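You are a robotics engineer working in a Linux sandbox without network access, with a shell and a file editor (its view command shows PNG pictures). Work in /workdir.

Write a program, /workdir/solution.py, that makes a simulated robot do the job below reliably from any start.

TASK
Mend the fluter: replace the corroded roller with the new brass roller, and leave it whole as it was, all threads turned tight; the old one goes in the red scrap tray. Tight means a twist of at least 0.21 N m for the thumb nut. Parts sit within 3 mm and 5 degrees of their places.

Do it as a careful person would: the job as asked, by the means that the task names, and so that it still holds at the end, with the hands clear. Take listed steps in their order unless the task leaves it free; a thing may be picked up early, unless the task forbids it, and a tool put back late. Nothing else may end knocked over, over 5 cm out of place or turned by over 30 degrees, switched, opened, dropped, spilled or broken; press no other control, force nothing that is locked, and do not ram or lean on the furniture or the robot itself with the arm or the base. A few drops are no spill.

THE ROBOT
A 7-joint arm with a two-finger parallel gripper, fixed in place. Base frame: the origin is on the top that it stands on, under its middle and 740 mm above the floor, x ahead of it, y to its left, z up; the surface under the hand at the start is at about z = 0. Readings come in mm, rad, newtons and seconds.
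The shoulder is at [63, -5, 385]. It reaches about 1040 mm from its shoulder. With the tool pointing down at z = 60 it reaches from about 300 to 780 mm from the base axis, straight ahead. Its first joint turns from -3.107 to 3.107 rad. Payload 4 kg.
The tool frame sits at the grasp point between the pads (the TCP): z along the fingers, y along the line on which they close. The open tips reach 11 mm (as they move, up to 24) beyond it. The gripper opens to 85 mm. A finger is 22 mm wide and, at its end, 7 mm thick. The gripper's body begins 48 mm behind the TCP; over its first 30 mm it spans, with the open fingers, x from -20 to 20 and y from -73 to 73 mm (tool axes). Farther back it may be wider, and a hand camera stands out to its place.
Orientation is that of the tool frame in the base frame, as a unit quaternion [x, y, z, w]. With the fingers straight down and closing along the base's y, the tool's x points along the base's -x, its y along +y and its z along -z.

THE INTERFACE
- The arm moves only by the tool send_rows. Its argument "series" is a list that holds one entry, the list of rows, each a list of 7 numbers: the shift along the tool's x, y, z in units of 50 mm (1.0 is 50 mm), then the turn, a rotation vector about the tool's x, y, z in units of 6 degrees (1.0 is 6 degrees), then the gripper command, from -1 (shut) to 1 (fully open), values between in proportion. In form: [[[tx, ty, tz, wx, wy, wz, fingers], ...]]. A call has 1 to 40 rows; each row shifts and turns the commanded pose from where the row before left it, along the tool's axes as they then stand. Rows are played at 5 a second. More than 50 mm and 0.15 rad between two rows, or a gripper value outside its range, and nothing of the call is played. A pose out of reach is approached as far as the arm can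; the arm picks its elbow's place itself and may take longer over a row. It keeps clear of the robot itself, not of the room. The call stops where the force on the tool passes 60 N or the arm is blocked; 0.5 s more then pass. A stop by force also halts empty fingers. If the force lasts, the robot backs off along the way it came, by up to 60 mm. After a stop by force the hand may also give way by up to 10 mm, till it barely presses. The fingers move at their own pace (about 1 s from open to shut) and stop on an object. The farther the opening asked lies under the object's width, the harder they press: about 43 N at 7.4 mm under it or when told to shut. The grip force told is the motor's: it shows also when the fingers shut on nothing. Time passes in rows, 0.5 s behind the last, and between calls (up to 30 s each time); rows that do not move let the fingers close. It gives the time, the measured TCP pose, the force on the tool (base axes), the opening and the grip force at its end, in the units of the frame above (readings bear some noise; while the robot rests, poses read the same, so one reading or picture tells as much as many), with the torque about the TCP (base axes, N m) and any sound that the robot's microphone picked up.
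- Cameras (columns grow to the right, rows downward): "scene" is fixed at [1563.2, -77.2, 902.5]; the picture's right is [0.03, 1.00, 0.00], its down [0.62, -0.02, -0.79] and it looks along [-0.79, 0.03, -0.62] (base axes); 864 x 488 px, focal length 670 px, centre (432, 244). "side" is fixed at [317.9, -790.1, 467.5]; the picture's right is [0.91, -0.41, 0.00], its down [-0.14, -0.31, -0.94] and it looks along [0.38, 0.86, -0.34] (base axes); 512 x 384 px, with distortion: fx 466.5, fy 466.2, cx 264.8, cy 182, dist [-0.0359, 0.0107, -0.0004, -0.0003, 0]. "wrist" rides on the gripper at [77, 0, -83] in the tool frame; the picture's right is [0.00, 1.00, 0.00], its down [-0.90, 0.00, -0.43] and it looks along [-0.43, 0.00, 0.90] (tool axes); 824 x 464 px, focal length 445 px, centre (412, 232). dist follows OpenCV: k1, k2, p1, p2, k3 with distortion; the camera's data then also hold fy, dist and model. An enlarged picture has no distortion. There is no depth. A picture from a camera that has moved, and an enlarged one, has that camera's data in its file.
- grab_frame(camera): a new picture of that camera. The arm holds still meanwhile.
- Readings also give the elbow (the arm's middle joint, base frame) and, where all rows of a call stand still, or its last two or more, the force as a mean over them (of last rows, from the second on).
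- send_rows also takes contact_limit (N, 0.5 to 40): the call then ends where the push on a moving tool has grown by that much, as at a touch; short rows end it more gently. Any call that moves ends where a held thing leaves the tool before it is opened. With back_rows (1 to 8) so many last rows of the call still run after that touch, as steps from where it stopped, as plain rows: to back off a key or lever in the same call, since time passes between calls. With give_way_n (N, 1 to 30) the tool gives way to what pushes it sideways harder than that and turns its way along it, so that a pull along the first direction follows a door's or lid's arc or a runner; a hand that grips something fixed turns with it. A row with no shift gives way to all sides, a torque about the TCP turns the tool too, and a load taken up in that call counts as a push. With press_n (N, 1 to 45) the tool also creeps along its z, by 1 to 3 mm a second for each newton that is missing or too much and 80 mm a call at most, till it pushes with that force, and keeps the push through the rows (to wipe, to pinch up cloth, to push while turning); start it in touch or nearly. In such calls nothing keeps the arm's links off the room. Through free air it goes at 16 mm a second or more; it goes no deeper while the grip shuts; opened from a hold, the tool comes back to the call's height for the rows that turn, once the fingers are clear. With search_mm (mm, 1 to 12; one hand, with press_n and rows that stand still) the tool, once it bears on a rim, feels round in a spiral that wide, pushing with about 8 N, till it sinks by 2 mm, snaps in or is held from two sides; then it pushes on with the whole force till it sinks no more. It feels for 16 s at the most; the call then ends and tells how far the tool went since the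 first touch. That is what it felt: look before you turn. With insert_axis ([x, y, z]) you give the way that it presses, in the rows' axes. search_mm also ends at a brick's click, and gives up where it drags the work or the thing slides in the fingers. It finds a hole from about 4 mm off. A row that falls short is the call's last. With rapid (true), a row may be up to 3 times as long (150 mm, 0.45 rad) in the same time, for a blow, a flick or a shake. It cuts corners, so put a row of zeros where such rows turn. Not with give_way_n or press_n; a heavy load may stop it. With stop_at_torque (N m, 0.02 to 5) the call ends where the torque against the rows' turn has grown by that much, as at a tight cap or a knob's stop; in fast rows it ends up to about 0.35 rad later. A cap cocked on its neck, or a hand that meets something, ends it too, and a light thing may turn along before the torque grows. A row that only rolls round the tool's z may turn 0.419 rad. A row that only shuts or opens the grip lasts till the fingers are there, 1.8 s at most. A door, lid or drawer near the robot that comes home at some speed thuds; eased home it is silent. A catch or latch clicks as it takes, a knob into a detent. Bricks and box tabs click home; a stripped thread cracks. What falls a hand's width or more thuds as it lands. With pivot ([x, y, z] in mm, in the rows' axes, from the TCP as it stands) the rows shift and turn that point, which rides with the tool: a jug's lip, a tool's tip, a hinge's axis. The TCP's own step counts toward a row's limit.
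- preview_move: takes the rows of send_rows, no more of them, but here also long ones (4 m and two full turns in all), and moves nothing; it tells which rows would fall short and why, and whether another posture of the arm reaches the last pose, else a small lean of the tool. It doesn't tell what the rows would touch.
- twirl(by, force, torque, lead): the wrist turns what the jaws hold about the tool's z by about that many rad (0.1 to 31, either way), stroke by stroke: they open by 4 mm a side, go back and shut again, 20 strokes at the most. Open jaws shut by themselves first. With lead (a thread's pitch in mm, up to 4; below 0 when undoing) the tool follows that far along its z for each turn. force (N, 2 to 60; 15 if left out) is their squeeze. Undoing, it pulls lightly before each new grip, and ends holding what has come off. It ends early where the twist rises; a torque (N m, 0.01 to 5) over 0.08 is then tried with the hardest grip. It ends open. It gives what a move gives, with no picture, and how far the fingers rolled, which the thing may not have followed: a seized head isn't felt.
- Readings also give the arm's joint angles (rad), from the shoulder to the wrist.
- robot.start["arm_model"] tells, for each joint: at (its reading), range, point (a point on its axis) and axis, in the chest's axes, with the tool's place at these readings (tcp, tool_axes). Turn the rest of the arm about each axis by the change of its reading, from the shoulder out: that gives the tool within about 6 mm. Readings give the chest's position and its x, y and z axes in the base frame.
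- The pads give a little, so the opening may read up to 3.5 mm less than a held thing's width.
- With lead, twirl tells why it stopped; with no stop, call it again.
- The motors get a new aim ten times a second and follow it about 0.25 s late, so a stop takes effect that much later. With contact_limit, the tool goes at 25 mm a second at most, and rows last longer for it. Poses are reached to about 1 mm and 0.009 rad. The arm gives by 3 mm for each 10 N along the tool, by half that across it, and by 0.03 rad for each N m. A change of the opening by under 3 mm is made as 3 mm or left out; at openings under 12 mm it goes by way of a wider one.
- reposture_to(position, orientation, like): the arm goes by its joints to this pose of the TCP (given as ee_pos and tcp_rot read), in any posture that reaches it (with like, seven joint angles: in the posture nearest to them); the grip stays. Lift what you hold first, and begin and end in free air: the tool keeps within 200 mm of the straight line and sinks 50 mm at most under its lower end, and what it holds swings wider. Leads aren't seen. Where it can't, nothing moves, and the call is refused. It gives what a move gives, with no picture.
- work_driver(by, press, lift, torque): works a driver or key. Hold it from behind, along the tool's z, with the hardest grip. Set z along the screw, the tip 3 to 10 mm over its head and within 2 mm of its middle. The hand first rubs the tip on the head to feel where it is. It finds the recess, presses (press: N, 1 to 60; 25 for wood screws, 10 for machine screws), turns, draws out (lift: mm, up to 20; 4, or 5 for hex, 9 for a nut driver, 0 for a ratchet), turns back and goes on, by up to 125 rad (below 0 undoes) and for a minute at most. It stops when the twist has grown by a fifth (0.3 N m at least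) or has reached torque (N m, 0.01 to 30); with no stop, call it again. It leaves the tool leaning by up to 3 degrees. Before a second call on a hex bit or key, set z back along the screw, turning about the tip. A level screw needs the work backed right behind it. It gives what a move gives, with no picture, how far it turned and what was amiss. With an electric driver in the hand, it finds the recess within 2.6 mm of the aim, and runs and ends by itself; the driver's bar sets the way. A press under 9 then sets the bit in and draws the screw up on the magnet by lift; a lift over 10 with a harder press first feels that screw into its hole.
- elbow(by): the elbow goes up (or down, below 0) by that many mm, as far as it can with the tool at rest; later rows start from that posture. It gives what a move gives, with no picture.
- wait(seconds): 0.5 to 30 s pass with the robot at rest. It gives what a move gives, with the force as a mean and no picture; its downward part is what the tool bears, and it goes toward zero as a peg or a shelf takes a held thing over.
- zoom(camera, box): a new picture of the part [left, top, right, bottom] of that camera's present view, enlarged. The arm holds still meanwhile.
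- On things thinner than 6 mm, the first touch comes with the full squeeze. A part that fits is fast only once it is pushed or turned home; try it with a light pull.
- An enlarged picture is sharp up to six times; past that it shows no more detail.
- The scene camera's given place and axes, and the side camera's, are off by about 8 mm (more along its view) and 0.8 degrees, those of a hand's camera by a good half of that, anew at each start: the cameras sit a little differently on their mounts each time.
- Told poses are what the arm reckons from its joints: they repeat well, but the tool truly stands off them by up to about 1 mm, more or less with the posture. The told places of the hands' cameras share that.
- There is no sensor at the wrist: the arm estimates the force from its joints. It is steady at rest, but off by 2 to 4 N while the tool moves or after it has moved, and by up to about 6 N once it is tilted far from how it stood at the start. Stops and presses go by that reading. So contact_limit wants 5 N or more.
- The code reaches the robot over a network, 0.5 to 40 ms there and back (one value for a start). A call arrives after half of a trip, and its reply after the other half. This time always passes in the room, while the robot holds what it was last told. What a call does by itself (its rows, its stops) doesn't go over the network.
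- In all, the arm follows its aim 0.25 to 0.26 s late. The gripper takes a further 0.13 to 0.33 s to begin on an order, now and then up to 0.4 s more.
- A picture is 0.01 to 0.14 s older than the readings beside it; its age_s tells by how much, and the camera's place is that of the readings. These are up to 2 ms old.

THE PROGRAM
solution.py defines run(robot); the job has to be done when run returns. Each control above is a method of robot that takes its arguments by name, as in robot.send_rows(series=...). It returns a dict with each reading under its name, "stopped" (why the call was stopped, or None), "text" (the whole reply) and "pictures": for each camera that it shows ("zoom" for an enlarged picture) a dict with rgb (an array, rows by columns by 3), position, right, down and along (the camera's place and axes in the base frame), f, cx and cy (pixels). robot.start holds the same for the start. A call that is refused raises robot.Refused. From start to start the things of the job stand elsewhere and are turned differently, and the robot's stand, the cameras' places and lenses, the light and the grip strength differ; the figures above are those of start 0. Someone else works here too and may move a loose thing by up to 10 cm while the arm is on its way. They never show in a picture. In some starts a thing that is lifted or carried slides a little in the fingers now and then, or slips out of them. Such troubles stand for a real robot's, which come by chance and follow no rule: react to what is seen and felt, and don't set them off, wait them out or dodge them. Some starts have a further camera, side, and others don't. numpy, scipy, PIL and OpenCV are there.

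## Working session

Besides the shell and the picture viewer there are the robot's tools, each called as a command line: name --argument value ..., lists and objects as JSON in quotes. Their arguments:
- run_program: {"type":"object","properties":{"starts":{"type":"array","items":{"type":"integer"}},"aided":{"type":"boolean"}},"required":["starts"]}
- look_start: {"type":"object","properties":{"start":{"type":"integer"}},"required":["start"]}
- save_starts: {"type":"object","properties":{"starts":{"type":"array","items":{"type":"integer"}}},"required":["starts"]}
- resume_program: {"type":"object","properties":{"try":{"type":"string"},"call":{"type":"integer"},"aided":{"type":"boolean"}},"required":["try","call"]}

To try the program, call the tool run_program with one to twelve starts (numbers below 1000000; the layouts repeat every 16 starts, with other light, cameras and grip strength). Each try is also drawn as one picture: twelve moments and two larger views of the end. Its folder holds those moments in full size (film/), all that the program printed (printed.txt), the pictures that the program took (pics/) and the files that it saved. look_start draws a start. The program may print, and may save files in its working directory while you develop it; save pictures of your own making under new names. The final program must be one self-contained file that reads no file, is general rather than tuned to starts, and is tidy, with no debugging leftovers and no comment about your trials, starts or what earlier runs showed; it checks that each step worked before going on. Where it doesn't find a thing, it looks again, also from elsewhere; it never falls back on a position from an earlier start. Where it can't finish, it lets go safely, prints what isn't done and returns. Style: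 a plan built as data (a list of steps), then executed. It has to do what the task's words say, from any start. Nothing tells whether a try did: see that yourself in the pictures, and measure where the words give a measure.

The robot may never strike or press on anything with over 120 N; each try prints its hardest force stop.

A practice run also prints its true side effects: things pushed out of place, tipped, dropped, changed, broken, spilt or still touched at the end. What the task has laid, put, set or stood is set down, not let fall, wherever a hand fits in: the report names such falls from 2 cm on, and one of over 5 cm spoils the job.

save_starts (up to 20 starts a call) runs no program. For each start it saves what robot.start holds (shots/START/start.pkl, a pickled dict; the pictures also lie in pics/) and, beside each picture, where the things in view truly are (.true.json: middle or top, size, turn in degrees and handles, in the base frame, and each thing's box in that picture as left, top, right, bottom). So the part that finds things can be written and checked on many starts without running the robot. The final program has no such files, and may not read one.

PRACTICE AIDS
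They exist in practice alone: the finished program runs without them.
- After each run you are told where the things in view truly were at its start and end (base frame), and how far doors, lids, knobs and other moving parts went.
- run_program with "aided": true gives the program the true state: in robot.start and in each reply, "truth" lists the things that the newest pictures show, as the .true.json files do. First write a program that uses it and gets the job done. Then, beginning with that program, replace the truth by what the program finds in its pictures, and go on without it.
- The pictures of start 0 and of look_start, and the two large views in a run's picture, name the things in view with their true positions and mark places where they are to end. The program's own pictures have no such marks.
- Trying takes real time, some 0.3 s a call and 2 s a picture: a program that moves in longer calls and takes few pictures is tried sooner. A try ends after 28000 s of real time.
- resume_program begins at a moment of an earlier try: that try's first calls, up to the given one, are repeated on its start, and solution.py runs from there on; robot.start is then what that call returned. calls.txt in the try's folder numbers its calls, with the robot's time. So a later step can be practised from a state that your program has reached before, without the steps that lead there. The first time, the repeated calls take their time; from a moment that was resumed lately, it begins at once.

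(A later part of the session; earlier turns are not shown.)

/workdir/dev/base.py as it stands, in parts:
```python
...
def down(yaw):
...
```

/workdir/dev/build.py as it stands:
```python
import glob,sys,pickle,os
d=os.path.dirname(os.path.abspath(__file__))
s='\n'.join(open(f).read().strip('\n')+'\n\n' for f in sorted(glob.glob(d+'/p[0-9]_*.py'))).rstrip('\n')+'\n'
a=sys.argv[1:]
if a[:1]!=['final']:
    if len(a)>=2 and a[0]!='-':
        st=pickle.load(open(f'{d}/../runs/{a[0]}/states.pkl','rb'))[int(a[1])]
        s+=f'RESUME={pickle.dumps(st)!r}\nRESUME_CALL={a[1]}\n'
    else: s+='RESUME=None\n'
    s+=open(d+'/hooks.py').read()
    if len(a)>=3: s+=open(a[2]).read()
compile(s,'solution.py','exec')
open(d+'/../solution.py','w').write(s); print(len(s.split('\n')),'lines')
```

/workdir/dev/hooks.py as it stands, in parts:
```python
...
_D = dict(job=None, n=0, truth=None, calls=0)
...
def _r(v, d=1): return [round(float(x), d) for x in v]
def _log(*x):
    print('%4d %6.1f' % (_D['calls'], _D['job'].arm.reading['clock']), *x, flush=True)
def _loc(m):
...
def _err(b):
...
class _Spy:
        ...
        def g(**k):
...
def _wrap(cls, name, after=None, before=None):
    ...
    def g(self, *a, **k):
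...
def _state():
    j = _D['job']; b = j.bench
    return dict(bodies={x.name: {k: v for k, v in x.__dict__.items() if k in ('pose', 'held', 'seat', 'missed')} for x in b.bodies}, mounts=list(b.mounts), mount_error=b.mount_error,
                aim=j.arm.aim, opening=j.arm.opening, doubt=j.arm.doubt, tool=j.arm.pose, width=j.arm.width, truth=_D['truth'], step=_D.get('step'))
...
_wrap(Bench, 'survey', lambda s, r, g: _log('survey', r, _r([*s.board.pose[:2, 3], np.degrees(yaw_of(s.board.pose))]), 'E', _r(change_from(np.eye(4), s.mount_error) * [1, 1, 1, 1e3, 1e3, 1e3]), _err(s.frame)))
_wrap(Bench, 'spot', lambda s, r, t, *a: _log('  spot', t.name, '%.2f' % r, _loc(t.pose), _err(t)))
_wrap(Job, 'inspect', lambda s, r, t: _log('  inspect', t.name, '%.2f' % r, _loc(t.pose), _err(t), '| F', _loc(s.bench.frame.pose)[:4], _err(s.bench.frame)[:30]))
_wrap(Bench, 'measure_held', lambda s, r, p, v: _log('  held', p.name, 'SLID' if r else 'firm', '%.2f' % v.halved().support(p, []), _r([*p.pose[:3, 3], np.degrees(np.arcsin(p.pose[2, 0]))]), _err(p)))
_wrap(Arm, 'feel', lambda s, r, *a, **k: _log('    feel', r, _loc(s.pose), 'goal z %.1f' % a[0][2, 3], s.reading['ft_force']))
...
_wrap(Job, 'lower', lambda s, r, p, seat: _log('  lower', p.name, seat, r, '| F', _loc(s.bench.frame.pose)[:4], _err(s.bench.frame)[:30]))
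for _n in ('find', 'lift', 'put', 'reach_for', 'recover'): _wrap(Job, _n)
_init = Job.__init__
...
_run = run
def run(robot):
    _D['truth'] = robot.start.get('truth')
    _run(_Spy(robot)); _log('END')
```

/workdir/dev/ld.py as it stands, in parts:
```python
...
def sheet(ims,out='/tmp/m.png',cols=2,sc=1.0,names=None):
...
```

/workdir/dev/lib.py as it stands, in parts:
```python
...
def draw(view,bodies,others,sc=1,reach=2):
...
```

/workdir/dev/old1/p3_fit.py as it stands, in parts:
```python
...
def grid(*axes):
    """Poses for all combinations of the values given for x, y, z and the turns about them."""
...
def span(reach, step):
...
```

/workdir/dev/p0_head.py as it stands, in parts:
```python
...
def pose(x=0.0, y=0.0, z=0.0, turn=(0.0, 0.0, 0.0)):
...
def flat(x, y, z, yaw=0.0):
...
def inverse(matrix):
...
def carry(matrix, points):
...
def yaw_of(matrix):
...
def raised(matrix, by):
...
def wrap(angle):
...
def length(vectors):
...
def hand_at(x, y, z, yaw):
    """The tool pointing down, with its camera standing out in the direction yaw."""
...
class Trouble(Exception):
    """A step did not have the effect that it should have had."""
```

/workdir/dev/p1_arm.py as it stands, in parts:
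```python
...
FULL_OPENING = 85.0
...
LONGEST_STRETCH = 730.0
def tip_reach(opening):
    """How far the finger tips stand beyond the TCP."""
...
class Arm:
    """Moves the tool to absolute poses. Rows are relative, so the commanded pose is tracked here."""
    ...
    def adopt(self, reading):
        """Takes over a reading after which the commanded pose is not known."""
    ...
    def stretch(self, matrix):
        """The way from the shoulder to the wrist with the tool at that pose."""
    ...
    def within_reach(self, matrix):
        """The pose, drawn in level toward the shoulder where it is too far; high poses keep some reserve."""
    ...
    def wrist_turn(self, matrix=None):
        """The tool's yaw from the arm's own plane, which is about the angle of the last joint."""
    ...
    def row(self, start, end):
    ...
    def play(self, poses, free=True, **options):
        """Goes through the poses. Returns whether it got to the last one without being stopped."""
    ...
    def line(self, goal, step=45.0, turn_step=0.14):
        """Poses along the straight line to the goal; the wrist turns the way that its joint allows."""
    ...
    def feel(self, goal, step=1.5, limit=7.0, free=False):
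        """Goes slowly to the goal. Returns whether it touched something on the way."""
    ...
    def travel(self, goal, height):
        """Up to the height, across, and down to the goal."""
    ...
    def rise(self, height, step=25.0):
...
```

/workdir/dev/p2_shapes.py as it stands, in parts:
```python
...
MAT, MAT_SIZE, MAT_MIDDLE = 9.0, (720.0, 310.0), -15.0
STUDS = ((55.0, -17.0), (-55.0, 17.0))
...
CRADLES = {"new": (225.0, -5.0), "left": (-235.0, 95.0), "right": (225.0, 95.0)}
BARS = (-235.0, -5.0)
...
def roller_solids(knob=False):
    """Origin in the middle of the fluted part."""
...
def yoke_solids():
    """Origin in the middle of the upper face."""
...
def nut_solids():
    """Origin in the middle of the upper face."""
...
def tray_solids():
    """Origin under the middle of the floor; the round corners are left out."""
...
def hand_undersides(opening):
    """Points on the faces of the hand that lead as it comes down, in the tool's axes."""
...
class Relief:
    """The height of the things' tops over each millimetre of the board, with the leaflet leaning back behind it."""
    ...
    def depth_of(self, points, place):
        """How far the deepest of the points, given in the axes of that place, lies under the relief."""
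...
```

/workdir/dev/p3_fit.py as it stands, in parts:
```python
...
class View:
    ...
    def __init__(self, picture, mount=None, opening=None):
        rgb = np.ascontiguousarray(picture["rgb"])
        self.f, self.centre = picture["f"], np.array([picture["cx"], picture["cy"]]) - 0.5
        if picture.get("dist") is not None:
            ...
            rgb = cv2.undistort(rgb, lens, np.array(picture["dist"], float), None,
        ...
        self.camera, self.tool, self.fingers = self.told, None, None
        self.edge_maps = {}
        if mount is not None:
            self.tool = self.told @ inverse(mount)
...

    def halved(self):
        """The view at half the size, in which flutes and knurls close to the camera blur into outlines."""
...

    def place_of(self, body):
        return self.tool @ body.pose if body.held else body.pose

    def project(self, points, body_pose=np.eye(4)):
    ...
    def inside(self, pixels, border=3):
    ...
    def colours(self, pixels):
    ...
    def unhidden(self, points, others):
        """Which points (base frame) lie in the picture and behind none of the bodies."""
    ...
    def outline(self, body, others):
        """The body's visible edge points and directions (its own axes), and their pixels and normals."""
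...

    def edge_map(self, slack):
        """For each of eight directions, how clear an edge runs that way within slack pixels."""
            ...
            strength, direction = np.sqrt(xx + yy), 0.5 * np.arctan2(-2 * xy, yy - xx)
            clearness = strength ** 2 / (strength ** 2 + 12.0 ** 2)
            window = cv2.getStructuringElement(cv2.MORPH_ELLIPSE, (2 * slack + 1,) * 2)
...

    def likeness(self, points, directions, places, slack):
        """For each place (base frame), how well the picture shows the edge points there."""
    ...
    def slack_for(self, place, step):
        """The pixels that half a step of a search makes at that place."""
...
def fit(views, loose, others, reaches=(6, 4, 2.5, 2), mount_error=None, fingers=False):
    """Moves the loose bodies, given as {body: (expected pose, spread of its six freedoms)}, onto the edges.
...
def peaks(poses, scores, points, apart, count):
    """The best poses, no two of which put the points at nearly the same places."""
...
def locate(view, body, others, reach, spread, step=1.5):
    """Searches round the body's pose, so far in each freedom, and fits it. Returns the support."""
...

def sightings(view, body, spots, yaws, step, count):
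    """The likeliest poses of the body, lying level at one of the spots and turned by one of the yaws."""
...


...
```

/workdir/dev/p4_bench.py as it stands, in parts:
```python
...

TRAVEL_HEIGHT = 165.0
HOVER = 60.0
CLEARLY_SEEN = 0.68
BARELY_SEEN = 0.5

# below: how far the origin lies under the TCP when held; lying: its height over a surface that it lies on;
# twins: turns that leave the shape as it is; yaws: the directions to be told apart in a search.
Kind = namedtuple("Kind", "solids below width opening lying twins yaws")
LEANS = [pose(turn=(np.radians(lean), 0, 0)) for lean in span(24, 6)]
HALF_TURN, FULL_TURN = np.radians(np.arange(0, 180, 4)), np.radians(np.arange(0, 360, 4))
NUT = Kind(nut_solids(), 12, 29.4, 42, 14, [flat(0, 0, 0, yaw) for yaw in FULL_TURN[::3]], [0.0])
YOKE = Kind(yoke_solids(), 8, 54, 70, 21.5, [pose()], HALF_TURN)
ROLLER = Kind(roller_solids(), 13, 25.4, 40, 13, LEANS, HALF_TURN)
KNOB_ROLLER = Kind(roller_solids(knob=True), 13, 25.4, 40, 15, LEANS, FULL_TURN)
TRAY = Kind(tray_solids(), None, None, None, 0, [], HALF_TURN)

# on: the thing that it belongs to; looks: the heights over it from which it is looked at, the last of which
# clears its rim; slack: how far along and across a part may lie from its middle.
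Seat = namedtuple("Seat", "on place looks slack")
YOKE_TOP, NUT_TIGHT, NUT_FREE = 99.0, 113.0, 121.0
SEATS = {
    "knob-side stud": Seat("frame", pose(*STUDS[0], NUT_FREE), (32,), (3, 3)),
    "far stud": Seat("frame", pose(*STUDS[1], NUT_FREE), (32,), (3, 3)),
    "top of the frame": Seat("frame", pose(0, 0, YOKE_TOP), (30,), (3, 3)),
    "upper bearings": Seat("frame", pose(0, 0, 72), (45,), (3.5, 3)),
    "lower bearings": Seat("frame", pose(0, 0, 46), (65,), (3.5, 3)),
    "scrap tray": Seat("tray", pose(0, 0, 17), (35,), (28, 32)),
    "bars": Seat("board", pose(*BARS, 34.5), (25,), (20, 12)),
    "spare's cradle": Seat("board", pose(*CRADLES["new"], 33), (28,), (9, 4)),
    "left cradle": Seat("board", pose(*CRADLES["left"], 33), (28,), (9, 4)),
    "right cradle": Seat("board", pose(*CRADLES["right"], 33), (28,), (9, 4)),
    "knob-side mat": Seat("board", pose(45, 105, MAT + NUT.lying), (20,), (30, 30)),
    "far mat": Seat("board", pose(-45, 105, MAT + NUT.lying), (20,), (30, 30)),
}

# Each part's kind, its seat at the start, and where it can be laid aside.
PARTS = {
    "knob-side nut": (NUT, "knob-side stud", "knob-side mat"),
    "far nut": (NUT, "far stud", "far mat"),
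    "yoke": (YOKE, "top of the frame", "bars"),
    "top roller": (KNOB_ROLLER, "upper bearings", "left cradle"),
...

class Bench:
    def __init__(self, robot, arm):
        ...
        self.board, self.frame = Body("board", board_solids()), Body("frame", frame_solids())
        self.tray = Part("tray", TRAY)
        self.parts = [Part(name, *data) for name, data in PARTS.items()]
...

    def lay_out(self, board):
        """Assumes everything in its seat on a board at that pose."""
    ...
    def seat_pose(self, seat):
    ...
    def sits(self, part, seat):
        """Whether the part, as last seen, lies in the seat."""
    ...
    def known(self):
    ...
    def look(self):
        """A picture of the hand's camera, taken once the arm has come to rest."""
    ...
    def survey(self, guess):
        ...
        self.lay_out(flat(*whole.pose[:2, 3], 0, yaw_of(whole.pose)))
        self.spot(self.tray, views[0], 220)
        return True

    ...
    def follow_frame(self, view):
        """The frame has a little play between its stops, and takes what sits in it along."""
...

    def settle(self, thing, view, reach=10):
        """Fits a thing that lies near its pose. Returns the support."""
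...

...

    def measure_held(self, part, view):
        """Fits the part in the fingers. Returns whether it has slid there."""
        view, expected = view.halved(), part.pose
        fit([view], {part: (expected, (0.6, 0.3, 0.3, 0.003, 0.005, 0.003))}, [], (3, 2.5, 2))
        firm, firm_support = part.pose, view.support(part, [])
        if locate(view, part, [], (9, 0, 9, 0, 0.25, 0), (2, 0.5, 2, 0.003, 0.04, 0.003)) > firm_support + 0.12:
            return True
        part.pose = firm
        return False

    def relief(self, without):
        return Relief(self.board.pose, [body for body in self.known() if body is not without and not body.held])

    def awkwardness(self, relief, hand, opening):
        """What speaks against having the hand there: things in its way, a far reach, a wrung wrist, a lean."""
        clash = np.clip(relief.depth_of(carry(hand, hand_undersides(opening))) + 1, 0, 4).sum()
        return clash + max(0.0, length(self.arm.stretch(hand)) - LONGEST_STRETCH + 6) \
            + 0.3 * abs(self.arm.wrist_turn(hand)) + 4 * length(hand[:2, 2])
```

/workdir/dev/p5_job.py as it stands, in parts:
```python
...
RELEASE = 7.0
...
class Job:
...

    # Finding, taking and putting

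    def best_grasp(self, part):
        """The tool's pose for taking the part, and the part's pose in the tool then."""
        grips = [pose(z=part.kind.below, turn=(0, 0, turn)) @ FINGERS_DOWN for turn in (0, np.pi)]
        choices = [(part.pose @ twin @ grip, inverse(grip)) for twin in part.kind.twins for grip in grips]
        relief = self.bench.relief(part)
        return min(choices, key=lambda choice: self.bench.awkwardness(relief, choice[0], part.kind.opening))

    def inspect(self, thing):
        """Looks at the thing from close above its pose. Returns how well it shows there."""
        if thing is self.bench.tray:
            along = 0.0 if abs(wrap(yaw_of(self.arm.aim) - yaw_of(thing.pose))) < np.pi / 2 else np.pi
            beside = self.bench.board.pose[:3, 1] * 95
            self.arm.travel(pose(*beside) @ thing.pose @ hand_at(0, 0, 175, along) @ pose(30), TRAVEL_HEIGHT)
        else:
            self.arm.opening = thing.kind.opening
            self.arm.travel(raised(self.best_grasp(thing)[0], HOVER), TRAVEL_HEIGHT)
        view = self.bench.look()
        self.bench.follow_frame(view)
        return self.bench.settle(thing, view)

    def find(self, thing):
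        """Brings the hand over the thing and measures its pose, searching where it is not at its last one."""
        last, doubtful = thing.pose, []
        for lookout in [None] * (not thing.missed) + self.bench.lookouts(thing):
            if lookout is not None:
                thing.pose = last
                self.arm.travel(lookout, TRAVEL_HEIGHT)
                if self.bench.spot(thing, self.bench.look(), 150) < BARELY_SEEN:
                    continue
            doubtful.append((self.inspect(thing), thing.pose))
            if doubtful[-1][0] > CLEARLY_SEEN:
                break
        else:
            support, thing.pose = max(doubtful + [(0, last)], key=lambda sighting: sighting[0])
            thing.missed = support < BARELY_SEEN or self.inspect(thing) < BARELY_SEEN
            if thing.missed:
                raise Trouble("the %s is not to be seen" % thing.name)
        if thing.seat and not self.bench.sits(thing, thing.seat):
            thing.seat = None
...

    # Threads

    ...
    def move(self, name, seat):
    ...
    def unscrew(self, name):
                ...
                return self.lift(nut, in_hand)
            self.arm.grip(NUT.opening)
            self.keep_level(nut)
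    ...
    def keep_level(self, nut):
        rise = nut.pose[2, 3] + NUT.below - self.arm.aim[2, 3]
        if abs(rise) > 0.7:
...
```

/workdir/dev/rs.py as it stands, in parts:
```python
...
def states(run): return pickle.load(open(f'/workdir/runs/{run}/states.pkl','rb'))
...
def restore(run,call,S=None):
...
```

```bash
cd /workdir/dev; python3 - <<'E'
def between(s,a,b,new):
    i=s.index(a); j=s.index(b,i) if b else len(s); return s[:i]+new+s[j:]
s=open('p3_fit.py').read()
s=s.replace("        self.edge_maps = {}\n        if mount","        self.edge_maps, self.novelty = {}, 1.0\n        if mount")
s=s.replace('''    def place_of(self, body):''','''    def beside(self, bodies):
        """The view with the edges of these bodies faded out of its edge maps."""
        rest = copy.copy(self)
        rest.edge_maps, rest.novelty = {}, np.ones(self.image.shape[:2], np.float32)
        for body in bodies:
            _, _, pixels, normals = self.outline(body, bodies)
            for pixel, along in zip(pixels, 4 * normals[:, ::-1] * (1, -1)):
                cv2.line(rest.novelty, *np.rint([pixel - along, pixel + along]).astype(int).tolist(), 0.3, 4)
        return rest

    def place_of(self, body):''')
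s=s.replace("clearness = strength ** 2 / (strength ** 2 + 12.0 ** 2)","clearness = self.novelty * strength ** 2 / (strength ** 2 + 12.0 ** 2)")
s=s.replace('''    def edge_map(self, slack):''','''    def exposure(self, body, others):
        """The share of the body's outline that nothing else hides."""
        eye = carry(inverse(body.pose), self.camera[:3, 3])
        return self.unhidden(carry(body.pose, body.outline(eye, 4.0)[0]), [o for o in others if o is not body]).mean()

    def edge_map(self, slack):''')
s=between(s,'def sightings(',None,'''def sightings(view, body, spots, yaws, step, count, roll=0.0):
    """The likeliest poses of the body, lying at one of the spots and turned by one of the yaws."""
    points, directions = body.outline(1e4 * np.array([0, np.sin(roll), np.cos(roll)]), 2.0)
    upward = np.array([0, np.sin(roll), np.cos(roll)])
    level = np.flatnonzero(np.abs(directions @ upward) < 0.9)
    level = level[::max(1, len(level) // 70)]
    points, directions = points[level], directions[level]
    spots = spots[view.inside(view.project(spots))]
    if len(spots) == 0:
        return []
    poses = np.tile(grid(roll=roll, yaw=yaws), (len(spots), 1, 1))
    poses[:, :3, 3] = np.repeat(spots, len(yaws), axis=0)
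    slack = view.slack_for(flat(*np.median(spots, axis=0)), 1.4 * step)
    clutter = view.likeness(points, np.cross(directions, upward), poses, slack)
    return peaks(poses, view.likeness(points, directions, poses, slack) - 0.7 * clutter, points, 4 * step, count)


def triangulate(views, body, sighting, roll, heights, slopes):
    """Of the poses that look like the sighting from the last view, the one that all views show best."""
    eye, ends = views[-1].camera[:3, 3], carry(sighting, [(-45, 0, 0), (45, 0, 0)])
    levels = np.reshape([height + slope * np.array([-45, 45]) for height in heights for slope in slopes], (-1, 2, 1))
    ends = eye + (ends - eye) * (levels - eye[2]) / (ends[:, 2:] - eye[2])
    way = ends[:, 1] - ends[:, 0]
    turns = [np.full(len(way), roll), -np.arcsin(way[:, 2] / length(way)), np.arctan2(way[:, 1], way[:, 0])]
    poses = np.tile(np.eye(4), (len(way), 1, 1))
    poses[:, :3, :3], poses[:, :3, 3] = Rotation.from_euler("xyz", np.transpose(turns)).as_matrix(), ends.mean(axis=1)
    scores = -0.05 * np.abs(turns[1])
    for view in views:
        points, directions = body.outline(carry(inverse(sighting), view.camera[:3, 3]), 4.0)
        scores += view.likeness(points, directions, poses, 2)
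    return poses[scores.argmax()]


def spots_round(centre, reach, step):
    return grid(span(reach, step), span(reach, step))[:, :3, 3] + centre
''')
s=s.replace('''    points, directions = body.outline(1e4 * np.array([0, np.sin(roll), np.cos(roll)]), 2.0)
    upward = np.array([0, np.sin(roll), np.cos(roll)])
''','''    upward = np.array([0, np.sin(roll), np.cos(roll)])
    points, directions = body.outline(1e4 * upward, 2.0)
''')
open('p3_fit.py','w').write(s)

s=open('p4_bench.py').read()
s=between(s,'TRAVEL_HEIGHT = ','class Bench:','''TRAVEL_HEIGHT = 165.0
CLEARLY_SEEN = 0.68
BARELY_SEEN = 0.5
LEVEL, TILTED = (3, 3, 3, 0.002, 0.002, 0.05), (3, 3, 3, 0.1, 0.1, 0.05)


def is_red(red, green, blue):
    return (red > 1.35 * green) & (blue > 0.8 * green)


def is_brass(red, green, blue):
    return (red > green) & (blue < 0.55 * green)


def is_verdigris(red, green, blue):
    return green > 1.05 * red


def grips(below, shifts=(0,), lifts=(0,), pitches=(0,)):
    """Poses of the tool on a part whose origin lies so far under it, each with how much it is second best."""
    return [(pose(shift, turn=(0, pitch, 0)) @ hand_at(0, 0, below + lift, yaw),
             0.1 * abs(shift) + 0.4 * abs(lift) + 5 * abs(pitch))
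            for shift in shifts for lift in lifts for pitch in pitches for yaw in (0, np.pi)]


# width: between the fingers; twins: turns that leave the shape as it is; slopes: along its x, as it may lie;
# attitudes: how it lies on a flat top, as its roll, its height over that top, and the yaws to be told apart.
Kind = namedtuple("Kind", "solids width grips twins slopes attitudes")
HALF_TURN, FULL_TURN = np.radians(np.arange(0, 180, 5)), np.radians(np.arange(0, 360, 5))
NUT_BELOW, NUT_HEIGHT = 12.0, 14.0
NUT = Kind(nut_solids(), 29.4, grips(NUT_BELOW, lifts=(0, 4), pitches=span(0.35, 0.35)), grid(yaw=HALF_TURN[::3]), [0],
           [(0, NUT_HEIGHT, [0]), (np.pi, 0, [0]), (np.pi / 2, 14.6, FULL_TURN[::3])])
YOKE = Kind(yoke_solids(), 54, grips(8, span(16, 16), (0, 4, 7)), grid(), span(0.6, 0.06),
            [(0, 21.5, HALF_TURN), (0.49, 20.6, FULL_TURN), (np.pi, 0, HALF_TURN)])
ROLLER = Kind(roller_solids(), 25.4, grips(13, span(24, 12), (0, 5)), grid(roll=span(0.4, 0.1)), span(0.6, 0.06),
              [(0, 13, HALF_TURN)])
KNOB_ROLLER = ROLLER._replace(solids=roller_solids(knob=True), attitudes=[(0, 15, FULL_TURN)])
TRAY = Kind(tray_solids(), None, [], [], [0], [(0, 0, HALF_TURN)])

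# on: the thing that it belongs to; hover: the height over it at which a part is clear of its rim;
# slack: how far along and across a part may lie from its middle.
Seat = namedtuple("Seat", "on place hover slack")
YOKE_TOP, NUT_TIGHT, NUT_FREE = 99.0, 113.0, 121.0
SEATS = {
    "knob-side stud": Seat("frame", pose(*STUDS[0], NUT_FREE), 32, (3, 3)),
    "far stud": Seat("frame", pose(*STUDS[1], NUT_FREE), 32, (3, 3)),
    "top of the frame": Seat("frame", pose(0, 0, YOKE_TOP), 34, (3, 3)),
    "upper bearings": Seat("frame", pose(0, 0, 72), 45, (3.5, 3)),
    "lower bearings": Seat("frame", pose(0, 0, 46), 65, (3.5, 3)),
    "scrap tray": Seat("tray", pose(0, 0, 17), 35, (28, 32)),
    "bars": Seat("board", pose(*BARS, 34.5), 25, (20, 12)),
    "spare's cradle": Seat("board", pose(*CRADLES["new"], 33), 28, (9, 4)),
    "left cradle": Seat("board", pose(*CRADLES["left"], 33), 28, (9, 4)),
    "right cradle": Seat("board", pose(*CRADLES["right"], 33), 28, (9, 4)),
    "knob-side mat": Seat("board", pose(45, 105, MAT + NUT_HEIGHT), 20, (30, 30)),
    "far mat": Seat("board", pose(-45, 105, MAT + NUT_HEIGHT), 20, (30, 30)),
}

# Each part's kind, its seat at the start, where it can be laid aside, and the colour that tells it from its like.
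PARTS = {
    "knob-side nut": (NUT, "knob-side stud", "knob-side mat", None),
    "far nut": (NUT, "far stud", "far mat", None),
    "yoke": (YOKE, "top of the frame", "bars", None),
    "top roller": (KNOB_ROLLER, "upper bearings", "left cradle", is_brass),
    "corroded roller": (ROLLER, "lower bearings", "right cradle", is_verdigris),
    "brass roller": (ROLLER, "spare's cradle", "spare's cradle", is_brass),
}

Grasp = namedtuple("Grasp", "cost clash hand in_hand opening")


class Part(Body):
    """A loose thing. It is missed when it has proved not to be at its pose."""

    def __init__(self, name, kind, seat, rest, tint):
        super().__init__(name, kind.solids)
        self.kind, self.seat, self.rest, self.tint = kind, seat, rest, tint
        self.missed = self.hemmed_in = False


''')
s=s.replace('Part("tray", TRAY)','Part("tray", TRAY, None, None, is_red)')
s=s.replace("        self.spot(self.tray, views[0], 220)\n","        self.spot(self.tray, views[1::-1])\n")
s=between(s,'    def settle(self','    def measure_held','''    def evidence(self, thing, view):
        """How well the view shows the thing's edges at its pose, halved where the colour is not the thing's."""
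        others = [body for body in self.known() if body is not thing]
        support, bulk = view.support(thing, others), thing.solids[0]
        points = carry(thing.pose, bulk.centre + bulk.half * grid(span(0.8, 0.1), span(0.7, 0.14))[:, :3, 3])
        points = points[view.unhidden(points, others)]
        if thing.tint is None or len(points) == 0:
            return support
        share = thing.tint(*view.colours(view.project(points)[None])[0].T).mean()
        return support * np.interp(share, (0.03, 0.12), (0.5, 1))

    def settle(self, thing, view):
        """Fits a thing that lies near its pose. Returns the evidence for it."""
        turn = 0.0 if thing.kind is NUT else 0.1
        locate(view, thing, self.known(), (10, 10, 0, 0, 0, turn), (3, 3, 0.2, 0.002, 0.002, 0.05))
        return self.evidence(thing, view)

    def overlaps(self, thing):
        """Whether the thing's pose is taken by another part."""
        return any(length(other.pose[:3, 3] - thing.pose[:3, 3]) < 14 for other in self.parts
                   if other is not thing and not other.held and not other.missed)

    def guesses(self, thing, views):
        """Poses of a thing that may lie anywhere in the last view: on the table, on the frame or in between."""
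        views = [view.beside([body for body in self.known() if body is not thing]) for view in views]
        spots = spots_round(np.append(carry(views[-1].tool, (-50, 0, 0))[:2], MAT), 330 if thing is self.tray else 200, 5)
        x, y, _ = carry(inverse(self.board.pose), spots).T
        if thing is self.tray:
            spots = spots[is_red(*views[-1].colours(views[-1].project(spots + (0, 0, 13))[None])[0].T)]
            return sightings(views[-1], thing, spots, HALF_TURN, 5, 6)
        over_frame = spots[(np.abs(x) < 110) & (np.abs(y) < 55)]
        spots = np.vstack([spots[y < 200], over_frame + (0, 0, 40), over_frame + (0, 0, 80)])
        return [triangulate(views, thing, sighting, roll, height + np.arange(0, 110, 3), thing.kind.slopes)
                for roll, height, yaws in thing.kind.attitudes
                for sighting in sightings(views[-1], thing, spots + (0, 0, height), yaws, 5, 8, roll)]

    def weigh(self, thing, views, guess, spread):
        """Fits the thing to the views from the guess. Returns the evidence, in full only from two views."""
        thing.pose = guess
        fit(views, {thing: (guess, spread)}, self.known())
        exposures = np.array([view.exposure(thing, self.known()) for view in views])
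        evidence = exposures @ [self.evidence(thing, view) for view in views] / max(exposures.sum(), 1.3)
        return evidence * (not self.overlaps(thing)), thing.pose

    def spot(self, thing, views):
        """Searches the views for a thing that is not where it was. Returns the evidence for the likeliest pose."""
        before, level = thing.pose, (3, 3, 0.1, *LEVEL[3:])
        if thing is self.tray:
            results = [self.weigh(thing, views, guess, level) for guess in self.guesses(thing, views) + [before]]
        else:
            results = [self.weigh(thing, views, guess, level) for guess in map(self.seat_pose, SEATS)]
            for guess in self.guesses(thing, views) + [before]:
                evidence, found = self.weigh(thing, views, guess, TILTED)
                results.append((evidence - 0.04, found))
                if evidence > BARELY_SEEN and found[2, 2] > 0.97:
                    results.append(self.weigh(thing, views, flat(*found[:3, 3], yaw_of(found)), LEVEL))
        evidence, found = max(results, key=lambda result: result[0])
        thing.missed = evidence < BARELY_SEEN
        thing.pose = before if thing.missed else found
        return evidence

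    def lookouts(self, thing):
        """Poses from which the thing's surroundings are seen from several sides, and then the whole board."""
        for along, across, yaw in ((-70, -70, -np.pi / 2), (70, -70, -np.pi / 2), (0, 0, 0), (0, 0, np.pi)):
            x, y, _ = carry(inverse(self.board.pose), thing.pose[:3, 3])
            yield self.board.pose @ hand_at(x + along, min(y + across, 110), 260, yaw)
        for x in (300, 150, 0, -150, -300):
            yield self.board.pose @ hand_at(x, -90, 300, -np.pi / 2)

''')
s=between(s,'    def measure_held',None,'''    def measure_held(self, part, view):
        """Fits the part in the fingers, where it may have slid. Returns the support."""
        view, expected = view.halved(), part.pose
        fit([view], {part: (expected, (0.6, 0.3, 0.3, 0.003, 0.005, 0.003))}, [], (3, 2.5, 2))
        best, found = view.support(part, []), part.pose
        for reach, step in (((9, 0, 9, 0, 0.25, 0), 1.5), ((30, 0, 18, 0, 0.7, 0), 2.0)):
            support = locate(view, part, [], reach, (2, 0.5, 2, 0.003, 0.04, 0.003), step)
            if support > best + 0.12:
                best, found = support, part.pose
            part.pose = found
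            if best > CLEARLY_SEEN:
                break
        return best

    # Room for the hand

    def relief(self, without):
        return Relief(self.board.pose, [body for body in self.known() if body is not without and not body.held])

    def awkwardness(self, relief, hand, openings):
        """What speaks against having the hand there, and how deep it would be in other things."""
        clash = max(relief.depth_of(hand_undersides(opening), hand) for opening in openings)
        overreach = max(0.0, length(self.arm.stretch(hand)) - LONGEST_STRETCH + 6)
        wrung, lean = abs(self.arm.wrist_turn(hand)), length(hand[:2, 2])
        return 3 * max(clash + 1, 0.0) + overreach + 0.3 * wrung + 4 * lean, clash

    def grasp(self, part, place, relief):
        """The best way to take the part at that place."""
        choices, width = [], part.kind.width
        for twin in place @ part.kind.twins:
            for grip, penalty in part.kind.grips:
                for room, tightness in ((14, 0), (7, 2)):
                    cost, clash = self.awkwardness(relief, twin @ grip, (width, width + room))
                    choices.append(Grasp(cost + penalty + tightness, clash, twin @ grip, inverse(grip), width + room))
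        return min(choices, key=lambda choice: choice.cost)

    def release(self, part, seat):
        """The tool's pose that brings the held part into the seat."""
        shifts = grid(span(10, 10), span(10, 5)) if SEATS[seat].on == "tray" else grid()
        if SEATS[seat].on != "frame" or part.kind is not KNOB_ROLLER:
            shifts = np.vstack([shifts, shifts @ flat(0, 0, 0, np.pi)])
        relief, openings = self.relief(part), (part.kind.width, part.kind.width + RELEASE)
        choices = [(self.seat_pose(seat) @ shift @ twin @ inverse(part.pose), 0.05 * length(shift[:3, 3]))
                   for shift in shifts for twin in part.kind.twins]
        return min(choices, key=lambda choice: self.awkwardness(relief, choice[0], openings)[0] + choice[1])[0]

    def way_out(self, part):
        """The level direction in which the part is best drawn clear of what hems it in."""
        relief, skin, choices = self.relief(part), part.skin(), []
        for heading in yaw_of(part.pose) + np.arange(8) * np.pi / 4:
            way = np.array([np.cos(heading), np.sin(heading), 0])
            scrape = 0.0
            for distance in (13, 26, 39):
                place = pose(*distance * way) @ part.pose
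                scrape = max(scrape, relief.depth_of(skin, place), relief.depth_of(skin, pose(*-6 * way) @ place))
                choices.append((self.grasp(part, place, relief).cost + 5 * scrape + 0.1 * distance, way))
        return min(choices, key=lambda choice: choice[0])[1]
''')
s=s.replace("BARELY_SEEN = 0.5\n","BARELY_SEEN = 0.5\nRELEASE = 7.0\n")
open('p4_bench.py','w').write(s)
E
grep -n "def sits" -A9 p4_bench.py
```

```text
108:    def sits(self, part, seat):
109-        """Whether the part, as last seen, lies in the seat."""
110-        ends = [(0, 0, 0)] if part.kind is NUT else [(-45, 0, 0), (45, 0, 0)]
111-        seen = carry(inverse(self.seat_pose(seat)) @ part.pose, ends)
112-        if part.kind is not KNOB_ROLLER:
113-            seen = seen[np.argsort(seen[:, 0])]
114-        return not part.held and (np.abs(seen - ends) < (*SEATS[seat].slack, 10)).all()
115-
116-    def whole(self):
117-        """The board with the fluter on it as one body."""
```

```bash
cd /workdir/dev; python3 - <<'E'
def between(s,a,b,new):
    i=s.index(a); j=s.index(b,i) if b else len(s); return s[:i]+new+s[j:]
s=open('p4_bench.py').read()
s=s.replace('''        if SEATS[seat].on != "frame" or part.kind is not KNOB_ROLLER:
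            shifts = np.vstack([shifts, shifts @ flat(0, 0, 0, np.pi)])
''','')
s=s.replace('''        thing.missed = evidence < BARELY_SEEN
''','''        if thing.kind is not KNOB_ROLLER and found[:3, 0] @ before[:3, 0] < 0:
            found = found @ flat(0, 0, 0, np.pi)
        thing.missed = evidence < BARELY_SEEN
''')
s=s.replace("return not part.held and (np.abs(seen - ends) < (*SEATS[seat].slack, 10)).all()","return not part.held and part.pose[2, 2] > 0.985 and (np.abs(seen - ends) < SEATS[seat].slack).all()")
s=s.replace("32, (3, 3))","32, (3, 3, 11))").replace("34, (3, 3))","34, (3, 3, 3.5))").replace("(3.5, 3))","(3.5, 3, 3.5))").replace("(28, 32))","(28, 32, 6))").replace("(20, 12))","(20, 12, 5))").replace("(9, 4))","(9, 4, 4))").replace("(30, 30))","(30, 30, 5))")
s=s.replace("# slack: how far along and across a part may lie from its middle.","# slack: how far a part may lie from its middle in each direction.")
open('p4_bench.py','w').write(s)

s=open('p5_job.py').read()
s=s.replace("RELEASE = 7.0\nATTEMPTS = 5","HOVER = 60.0\nATTEMPTS = 8")
s=between(s,'    # Finding, taking and putting','    # Threads','''    # Finding

    def grasp(self, part):
        return self.bench.grasp(part, part.pose, self.bench.relief(part))

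    def inspect(self, thing):
        """Looks at the thing from close above its pose. Returns how well it shows there."""
        if thing is self.bench.tray:
            along = 0.0 if abs(wrap(yaw_of(self.arm.aim) - yaw_of(thing.pose))) < np.pi / 2 else np.pi
            beside = self.bench.board.pose[:3, 1] * 95
            self.arm.travel(pose(*beside) @ thing.pose @ hand_at(0, 0, 175, along) @ pose(30), TRAVEL_HEIGHT)
        else:
            grasp = self.grasp(thing)
            self.arm.opening = grasp.opening
            self.arm.travel(raised(grasp.hand @ pose(z=-HOVER), max(grasp.clash - 20, 0)), TRAVEL_HEIGHT)
        view, before = self.bench.look(), thing.pose
        self.bench.follow_frame(view)
        evidence = self.bench.settle(thing, view)
        if evidence < BARELY_SEEN:
            thing.pose = before
        return evidence

    def search(self, thing):
        """Looks for the thing from one lookout after another, till two views agree on it."""
        if self.held is None:
            self.arm.opening = FULL_OPENING
        views = []
        for lookout in self.bench.lookouts(thing):
            self.arm.travel(lookout, lookout[2, 3])
            views.append(self.bench.look())
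            if len(views) > 1 and self.bench.spot(thing, views[-4:]) > CLEARLY_SEEN:
                break

    def find(self, thing):
        """Brings the hand over the thing and measures its pose, searching where it is not at its last one."""
        if thing.missed or self.inspect(thing) < CLEARLY_SEEN:
            self.search(thing)
            if thing.missed or self.inspect(thing) < BARELY_SEEN:
                thing.missed = True
                raise Trouble("the %s is not to be seen" % thing.name)
        if thing.seat and not self.bench.sits(thing, thing.seat):
            thing.seat = None

    # Taking

    def draw_clear(self, part):
        """Rolls or slides the part a little away from what hems it in, with the shut finger tips on its top."""
        way, relief = self.bench.way_out(part), self.bench.relief(part)
        rolling = way - part.pose[:3, 0] * (way @ part.pose[:3, 0]) if part.kind.slopes is ROLLER.slopes else 0 * way
        top = carry(part.pose, part.solids[0].centre) + (0, 0, part.solids[0].half[2] + tip_reach(0)) - 5 * rolling
        start = min((hand_at(*top, np.arctan2(way[1], way[0]) + turn) for turn in (0, np.pi)),
                    key=lambda hand: self.bench.awkwardness(relief, hand, [0])[0])
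        self.arm.opening = 0.0
        self.arm.travel(raised(start, 45), TRAVEL_HEIGHT)
        self.arm.feel(raised(start, -8), 3.0, limit=5.0)
        self.arm.play(self.arm.line(pose(*13 * (way + rolling) * (1, 1, 0)) @ self.arm.aim, 3.0), False, press_n=7.0)
        self.arm.adopt(self.arm.reading)
        self.arm.move(raised(self.arm.aim, 20), 5.0)
        part.pose, part.hemmed_in = pose(*13 * way) @ part.pose, False

    def reach_for(self, part):
        """Brings the open fingers round the part. Returns its pose in the tool."""
        grasp = self.grasp(part)
        self.arm.opening = grasp.opening
        self.arm.travel(grasp.hand @ pose(z=-35), TRAVEL_HEIGHT)
        if self.arm.feel(grasp.hand, 4.0, free=True) and self.arm.pose[2, 3] > grasp.hand[2, 3] + 2.5:
            part.missed, part.hemmed_in = True, part.seat is None
            raise Trouble("the fingers met something on their way to the %s" % part.name)
        return grasp.in_hand

    def close_on(self, part, opening=0.0):
        self.arm.grip(opening)
        if not self.is_gripped(part):
            part.missed = True
            raise Trouble("the %s is not between the fingers" % part.name)

    def is_gripped(self, part):
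        return abs(self.arm.width - part.kind.width) < 3 and self.arm.reading["gripper_force"] > 8

    def check_grip(self, part):
        if not self.is_gripped(part):
            raise Trouble("the %s slipped out of the fingers" % part.name)

    def lift(self, part, in_hand):
        """Draws the gripped part out of its seat, gently at first."""
        part.held, part.pose = True, in_hand
        self.arm.move(raised(self.arm.aim, 20) if part.seat else self.arm.aim @ pose(z=-20), 4.0, free=False)
        self.arm.rise(max(self.arm.aim[2, 3] + 12, TRAVEL_HEIGHT), 12.0)
        self.check_grip(part)

    def take(self, part):
        for _ in range(5):
            if part.seat or not (part.hemmed_in or self.grasp(part).clash > 0.5):
                break
            self.draw_clear(part)
            self.find(part)
        in_hand = self.reach_for(part)
        self.close_on(part)
        self.lift(part, in_hand)

    # Putting

    def lower(self, part, seat):
        """Lowers the held part into the seat. Returns whether it went all the way down."""
        hover = SEATS[seat].hover
        if SEATS[seat].on == "tray":
            self.find(self.bench.tray)
        self.arm.travel(raised(self.bench.release(part, seat), hover), TRAVEL_HEIGHT)
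        view = self.bench.look()
        self.check_grip(part)
        if self.bench.measure_held(part, view) < BARELY_SEEN and seat != part.rest:
            raise Trouble("the %s lies askew in the fingers" % part.name)
        if SEATS[seat].on == "frame":
            self.bench.follow_frame(view)
        goal = self.bench.release(part, seat)
        tolerance = 2.3 if part.kind is NUT else 4.0
        self.arm.move(raised(goal, hover - 5), 5.0)
        for x, y in ((0, 0), (1.2, 0), (-1.2, 0), (0, 1.2), (0, -1.2), (2.4, 0), (-2.4, 0)):
            shifted = goal @ pose(x, y)
            if x or y:
                self.arm.move(raised(shifted, self.arm.aim[2, 3] + 2 - shifted[2, 3]), 2.0, free=False)
            self.arm.feel(raised(shifted, -4), 1.5)
            if self.arm.pose[2, 3] - goal[2, 3] < tolerance:
                return True
        return False

    def let_go(self, part, seat):
        self.arm.grip(part.kind.width + RELEASE)
        place = self.bench.seat_pose(seat)
        place[:2, 3] = (self.arm.pose @ part.pose)[:2, 3]
        part.held, part.seat, part.pose = False, seat, place
        self.arm.move(self.arm.within_reach(self.arm.aim @ pose(z=-30)), 10.0)

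    def put(self, part, seat):
        for _ in range(2):
            if self.lower(part, seat):
                return self.let_go(part, seat)
            self.arm.rise(TRAVEL_HEIGHT, 10.0)
        raise Trouble("the %s does not go into the %s" % (part.name, seat))

    def recover(self):
        """Leaves the hand empty and clear of the work; a part that is still held is laid aside."""
        part = self.held
        if part is not None:
            self.arm.rest()
            if self.is_gripped(part):
                self.lower(part, part.rest)
                self.let_go(part, part.rest)
            else:
                part.held, part.missed, part.pose = False, True, self.arm.pose @ part.pose
        self.arm.grip(min(self.arm.width + 7, FULL_OPENING))
        self.arm.move(self.arm.within_reach(self.arm.aim @ pose(z=-20)), 10.0)
        self.arm.rise(TRAVEL_HEIGHT, 10.0)

''')
s=s.replace("NUT.opening","NUT_OPENING").replace("NUT.below","NUT_BELOW").replace("RELEASE = 7.0\n","").replace("HOVER = 60.0\n","NUT_OPENING = 42.0\nHOVER = 60.0\n")
open('p5_job.py','w').write(s)

s=open('hooks.py').read()
s=s.replace("""    print('%4d %6.1f' % (_D['calls'], _D['job'].arm.reading['clock']), *x, flush=True)""","""    with open('log.txt', 'a') as f: print('%4d %6.1f' % (_D['calls'], _D['job'].arm.reading['clock']), *x, file=f)""")
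s=s.replace("('pose', 'held', 'seat', 'missed')","('pose', 'held', 'seat', 'missed', 'hemmed_in')")
s=s.replace("""_log('  spot', t.name, '%.2f' % r, _loc(t.pose), _err(t)))""","""_log('  spot', t.name, len(a[0]), '%.2f' % r, _loc(t.pose), 'up %.2f' % t.pose[2, 2], _err(t)))""")
s=s.replace("""'SLID' if r else 'firm', '%.2f' % v.halved().support(p, []),""","""'%.2f' % r,""")
s=s.replace("""for _n in ('find',""","""_wrap(Job, 'draw_clear', lambda s, r, p: _log('  draw_clear', p.name, _loc(p.pose), _loc(s.arm.pose)))
_wrap(Job, 'reach_for', lambda s, r, p: _log('    in_hand', _r([*r[:3, 3], np.degrees(np.arcsin(r[2, 0]))]), 'open', s.arm.opening))
for _n in ('find',""")
s=s.replace("    _run(_Spy(robot)); _log('END')","""    try: _run(_Spy(robot))
    except Exception: _log('!! CRASH', traceback.format_exc()); raise
    _log('END')""")
open('hooks.py','w').write(s)
E
cat > x_drop.py <<'E'

# deliberate drops: once in each carrying step, at a random point of the way
_DR = dict(step=None, left=None, rng=None, open_from=None)
_play = Arm.play
def _drop_play(self, poses, free=True, **options):
    j = _D['job']; part = j.held if j else None
    if _DR['rng'] is None: _DR['rng'] = np.random.default_rng(int(abs(sum(self.robot.start['pictures']['wrist']['rgb'].sum(axis=(0, 1))))) + SEED)
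    if part is not None and _DR['step'] != _D['step'] and not (_D['step'] in (2, 4)) :
        _DR['step'] = _D['step']
        total = {1: 260, 3: 260, 11: 270, 13: 270, 5: 420, 10: 420, 6: 440, 9: 440, 7: 520, 8: 440}.get(_D['step'], 0)
        _DR['left'] = _DR['rng'].uniform(15, total) if total and _D['step'] in DROP_STEPS else None
    if part is None or _DR['left'] is None: return _play(self, poses, free, **options)
    way = np.cumsum(length(np.diff([p[:3, 3] for p in [self.aim] + poses], axis=0)))
    if way[-1] < _DR['left']:
        _DR['left'] -= way[-1]; return _play(self, poses, free, **options)
    k = int(np.searchsorted(way, _DR['left'])); _DR['left'] = None
    path = [self.aim] + poses[:k + 2]
    rows = [self.row(a, b) for a, b in zip(path, path[1:])]
    for r in rows[k:]: r[6] = min(1.0, 2 * (part.kind.width + 22) / 85 - 1)
    rows += [[0, 0, 0, 0, 0, 0, rows[-1][6]]] * 2
    self.robot.send_rows(series=[rows[:40]])
    self.adopt(self.robot.send_rows(series=[[[0, 0, 0, 0, 0, 0, rows[-1][6]]]]))
    self.opening = part.kind.width + 22
    _log('!! DROP', part.name, _loc(path[k + 1]))
    raise Trouble("dropped")
Arm.play = _drop_play
SEED = 0
DROP_STEPS = range(20)
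E
python3 build.py - - x_drop.py
cat > /tmp/a.py <<'E'
import sys; sys.path.insert(0,'/workdir/dev')
from rs import *
import time
for s in range(2,14):
    run=f'014_start{s}'; S=states(run); ks=[k for k in sorted(S) if k>0][:3]
    j,v,st=restore(run,sorted(S)[4],S); b=j.bench
    vs=[]
    for k in ks[:2]:
        _,v,s0=restore(run,k,S); v.camera=v.told@b.mount_error; vs.append(v)
    b.lay_out(b.board.pose); t=time.time()
    e=b.spot(b.tray,vs[::-1])
    tr=[x for x in S[ks[0]]['truth'] if 'tray' in x['name']][0]
    print(s,'%.2f'%e,b.tray.pose[:2,3]-tr['top'][:2],np.degrees(yaw_of(b.tray.pose))-tr['yaw'],'%.1fs'%(time.time()-t))
    if s in(2,3):
        for p in b.parts[2:]+b.parts[:1]:
            t=time.time(); g=j.grasp(p); print('   ',p.name,'%.1f %.1f'%(g.cost,g.clash),g.in_hand[:3,3],g.opening,'%.2fs'%(time.time()-t))
E
python3 /tmp/a.py
```

```text
1540 lines
2 0.83 [0.73 0.25] -0.009605372501795273 0.9s
    yoke 0.3 -66.2 [ 0. -0.  8.] 68 0.12s
    top roller 103.1 32.6 [ 0. -0. 18.] 39.4 0.11s
    corroded roller 181.1 58.6 [ 0. -0. 18.] 39.4 0.10s
    brass roller 0.2 -13.4 [ 0. -0. 13.] 39.4 0.10s
    knob-side nut 0.0 -2.7 [ 0. -0. 12.] 43.4 0.09s
3 0.79 [ 2.98 -1.49] -0.020589083191225654 0.9s
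    yoke 0.2 -66.2 [-0. -0.  8.] 68 0.08s
    top roller 103.0 32.6 [-0. -0. 18.] 39.4 0.10s
    corroded roller 181.0 58.6 [-0. -0. 18.] 39.4 0.10s
    brass roller 0.4 -13.4 [ 0. -0. 13.] 39.4 0.15s
    knob-side nut 0.0 -2.7 [ 0. -0. 12.] 43.4 0.33s
4 0.69 [-3.46  3.52] 0.5652798283915388 0.8s
5 0.83 [0.3  2.04] -0.02237073141175472 0.8s
6 0.81 [0.45 2.6 ] 0.07198300702854965 0.9s
7 0.88 [1.38 2.3 ] 0.14737526177790272 0.8s
8 0.87 [2.34 0.1 ] -0.15944923434825142 1.0s
9 0.67 [-2.48 -0.8 ] 179.86616019241438 0.9s
10 0.65 [-3.19  0.26] -0.2445955924394383 0.8s
11 0.87 [-0.78  2.6 ] 0.25918330517336585 0.7s
12 0.75 [-1.09  2.07] 0.0831067369298566 0.8s
13 0.84 [-0.96  3.12] 0.317156256463619 0.7s
```

```bash
cd /workdir/dev; cat > /tmp/a.py <<'E'
import sys; sys.path.insert(0,'/workdir/dev')
from rs import *
ims=[]
for s in (4,10,9,2):
    run=f'014_start{s}'; S=states(run); ks=[k for k in sorted(S) if k>0][:3]
    j,v,st=restore(run,sorted(S)[4],S); b=j.bench
    _,v,s0=restore(run,ks[0],S); v.camera=v.told@b.mount_error
    b.lay_out(b.board.pose)
    tr=[x for x in S[ks[0]]['truth'] if 'tray' in x['name']][0]
    b.tray.pose=flat(*tr['top'][:2],9,np.radians(tr['yaw']))
    im=draw(v,[b.tray],b.known(),3); c=(v.project(b.tray.pose[:3,3])*3).astype(int)
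    im=np.pad(im,((400,400),(400,400),(0,0)))
    ims.append(im[c[1]+400-260:c[1]+400+240,c[0]+400-400:c[0]+400+400])
sheet(ims)
E
python3 /tmp/a.py
```

```text
(no output)
```

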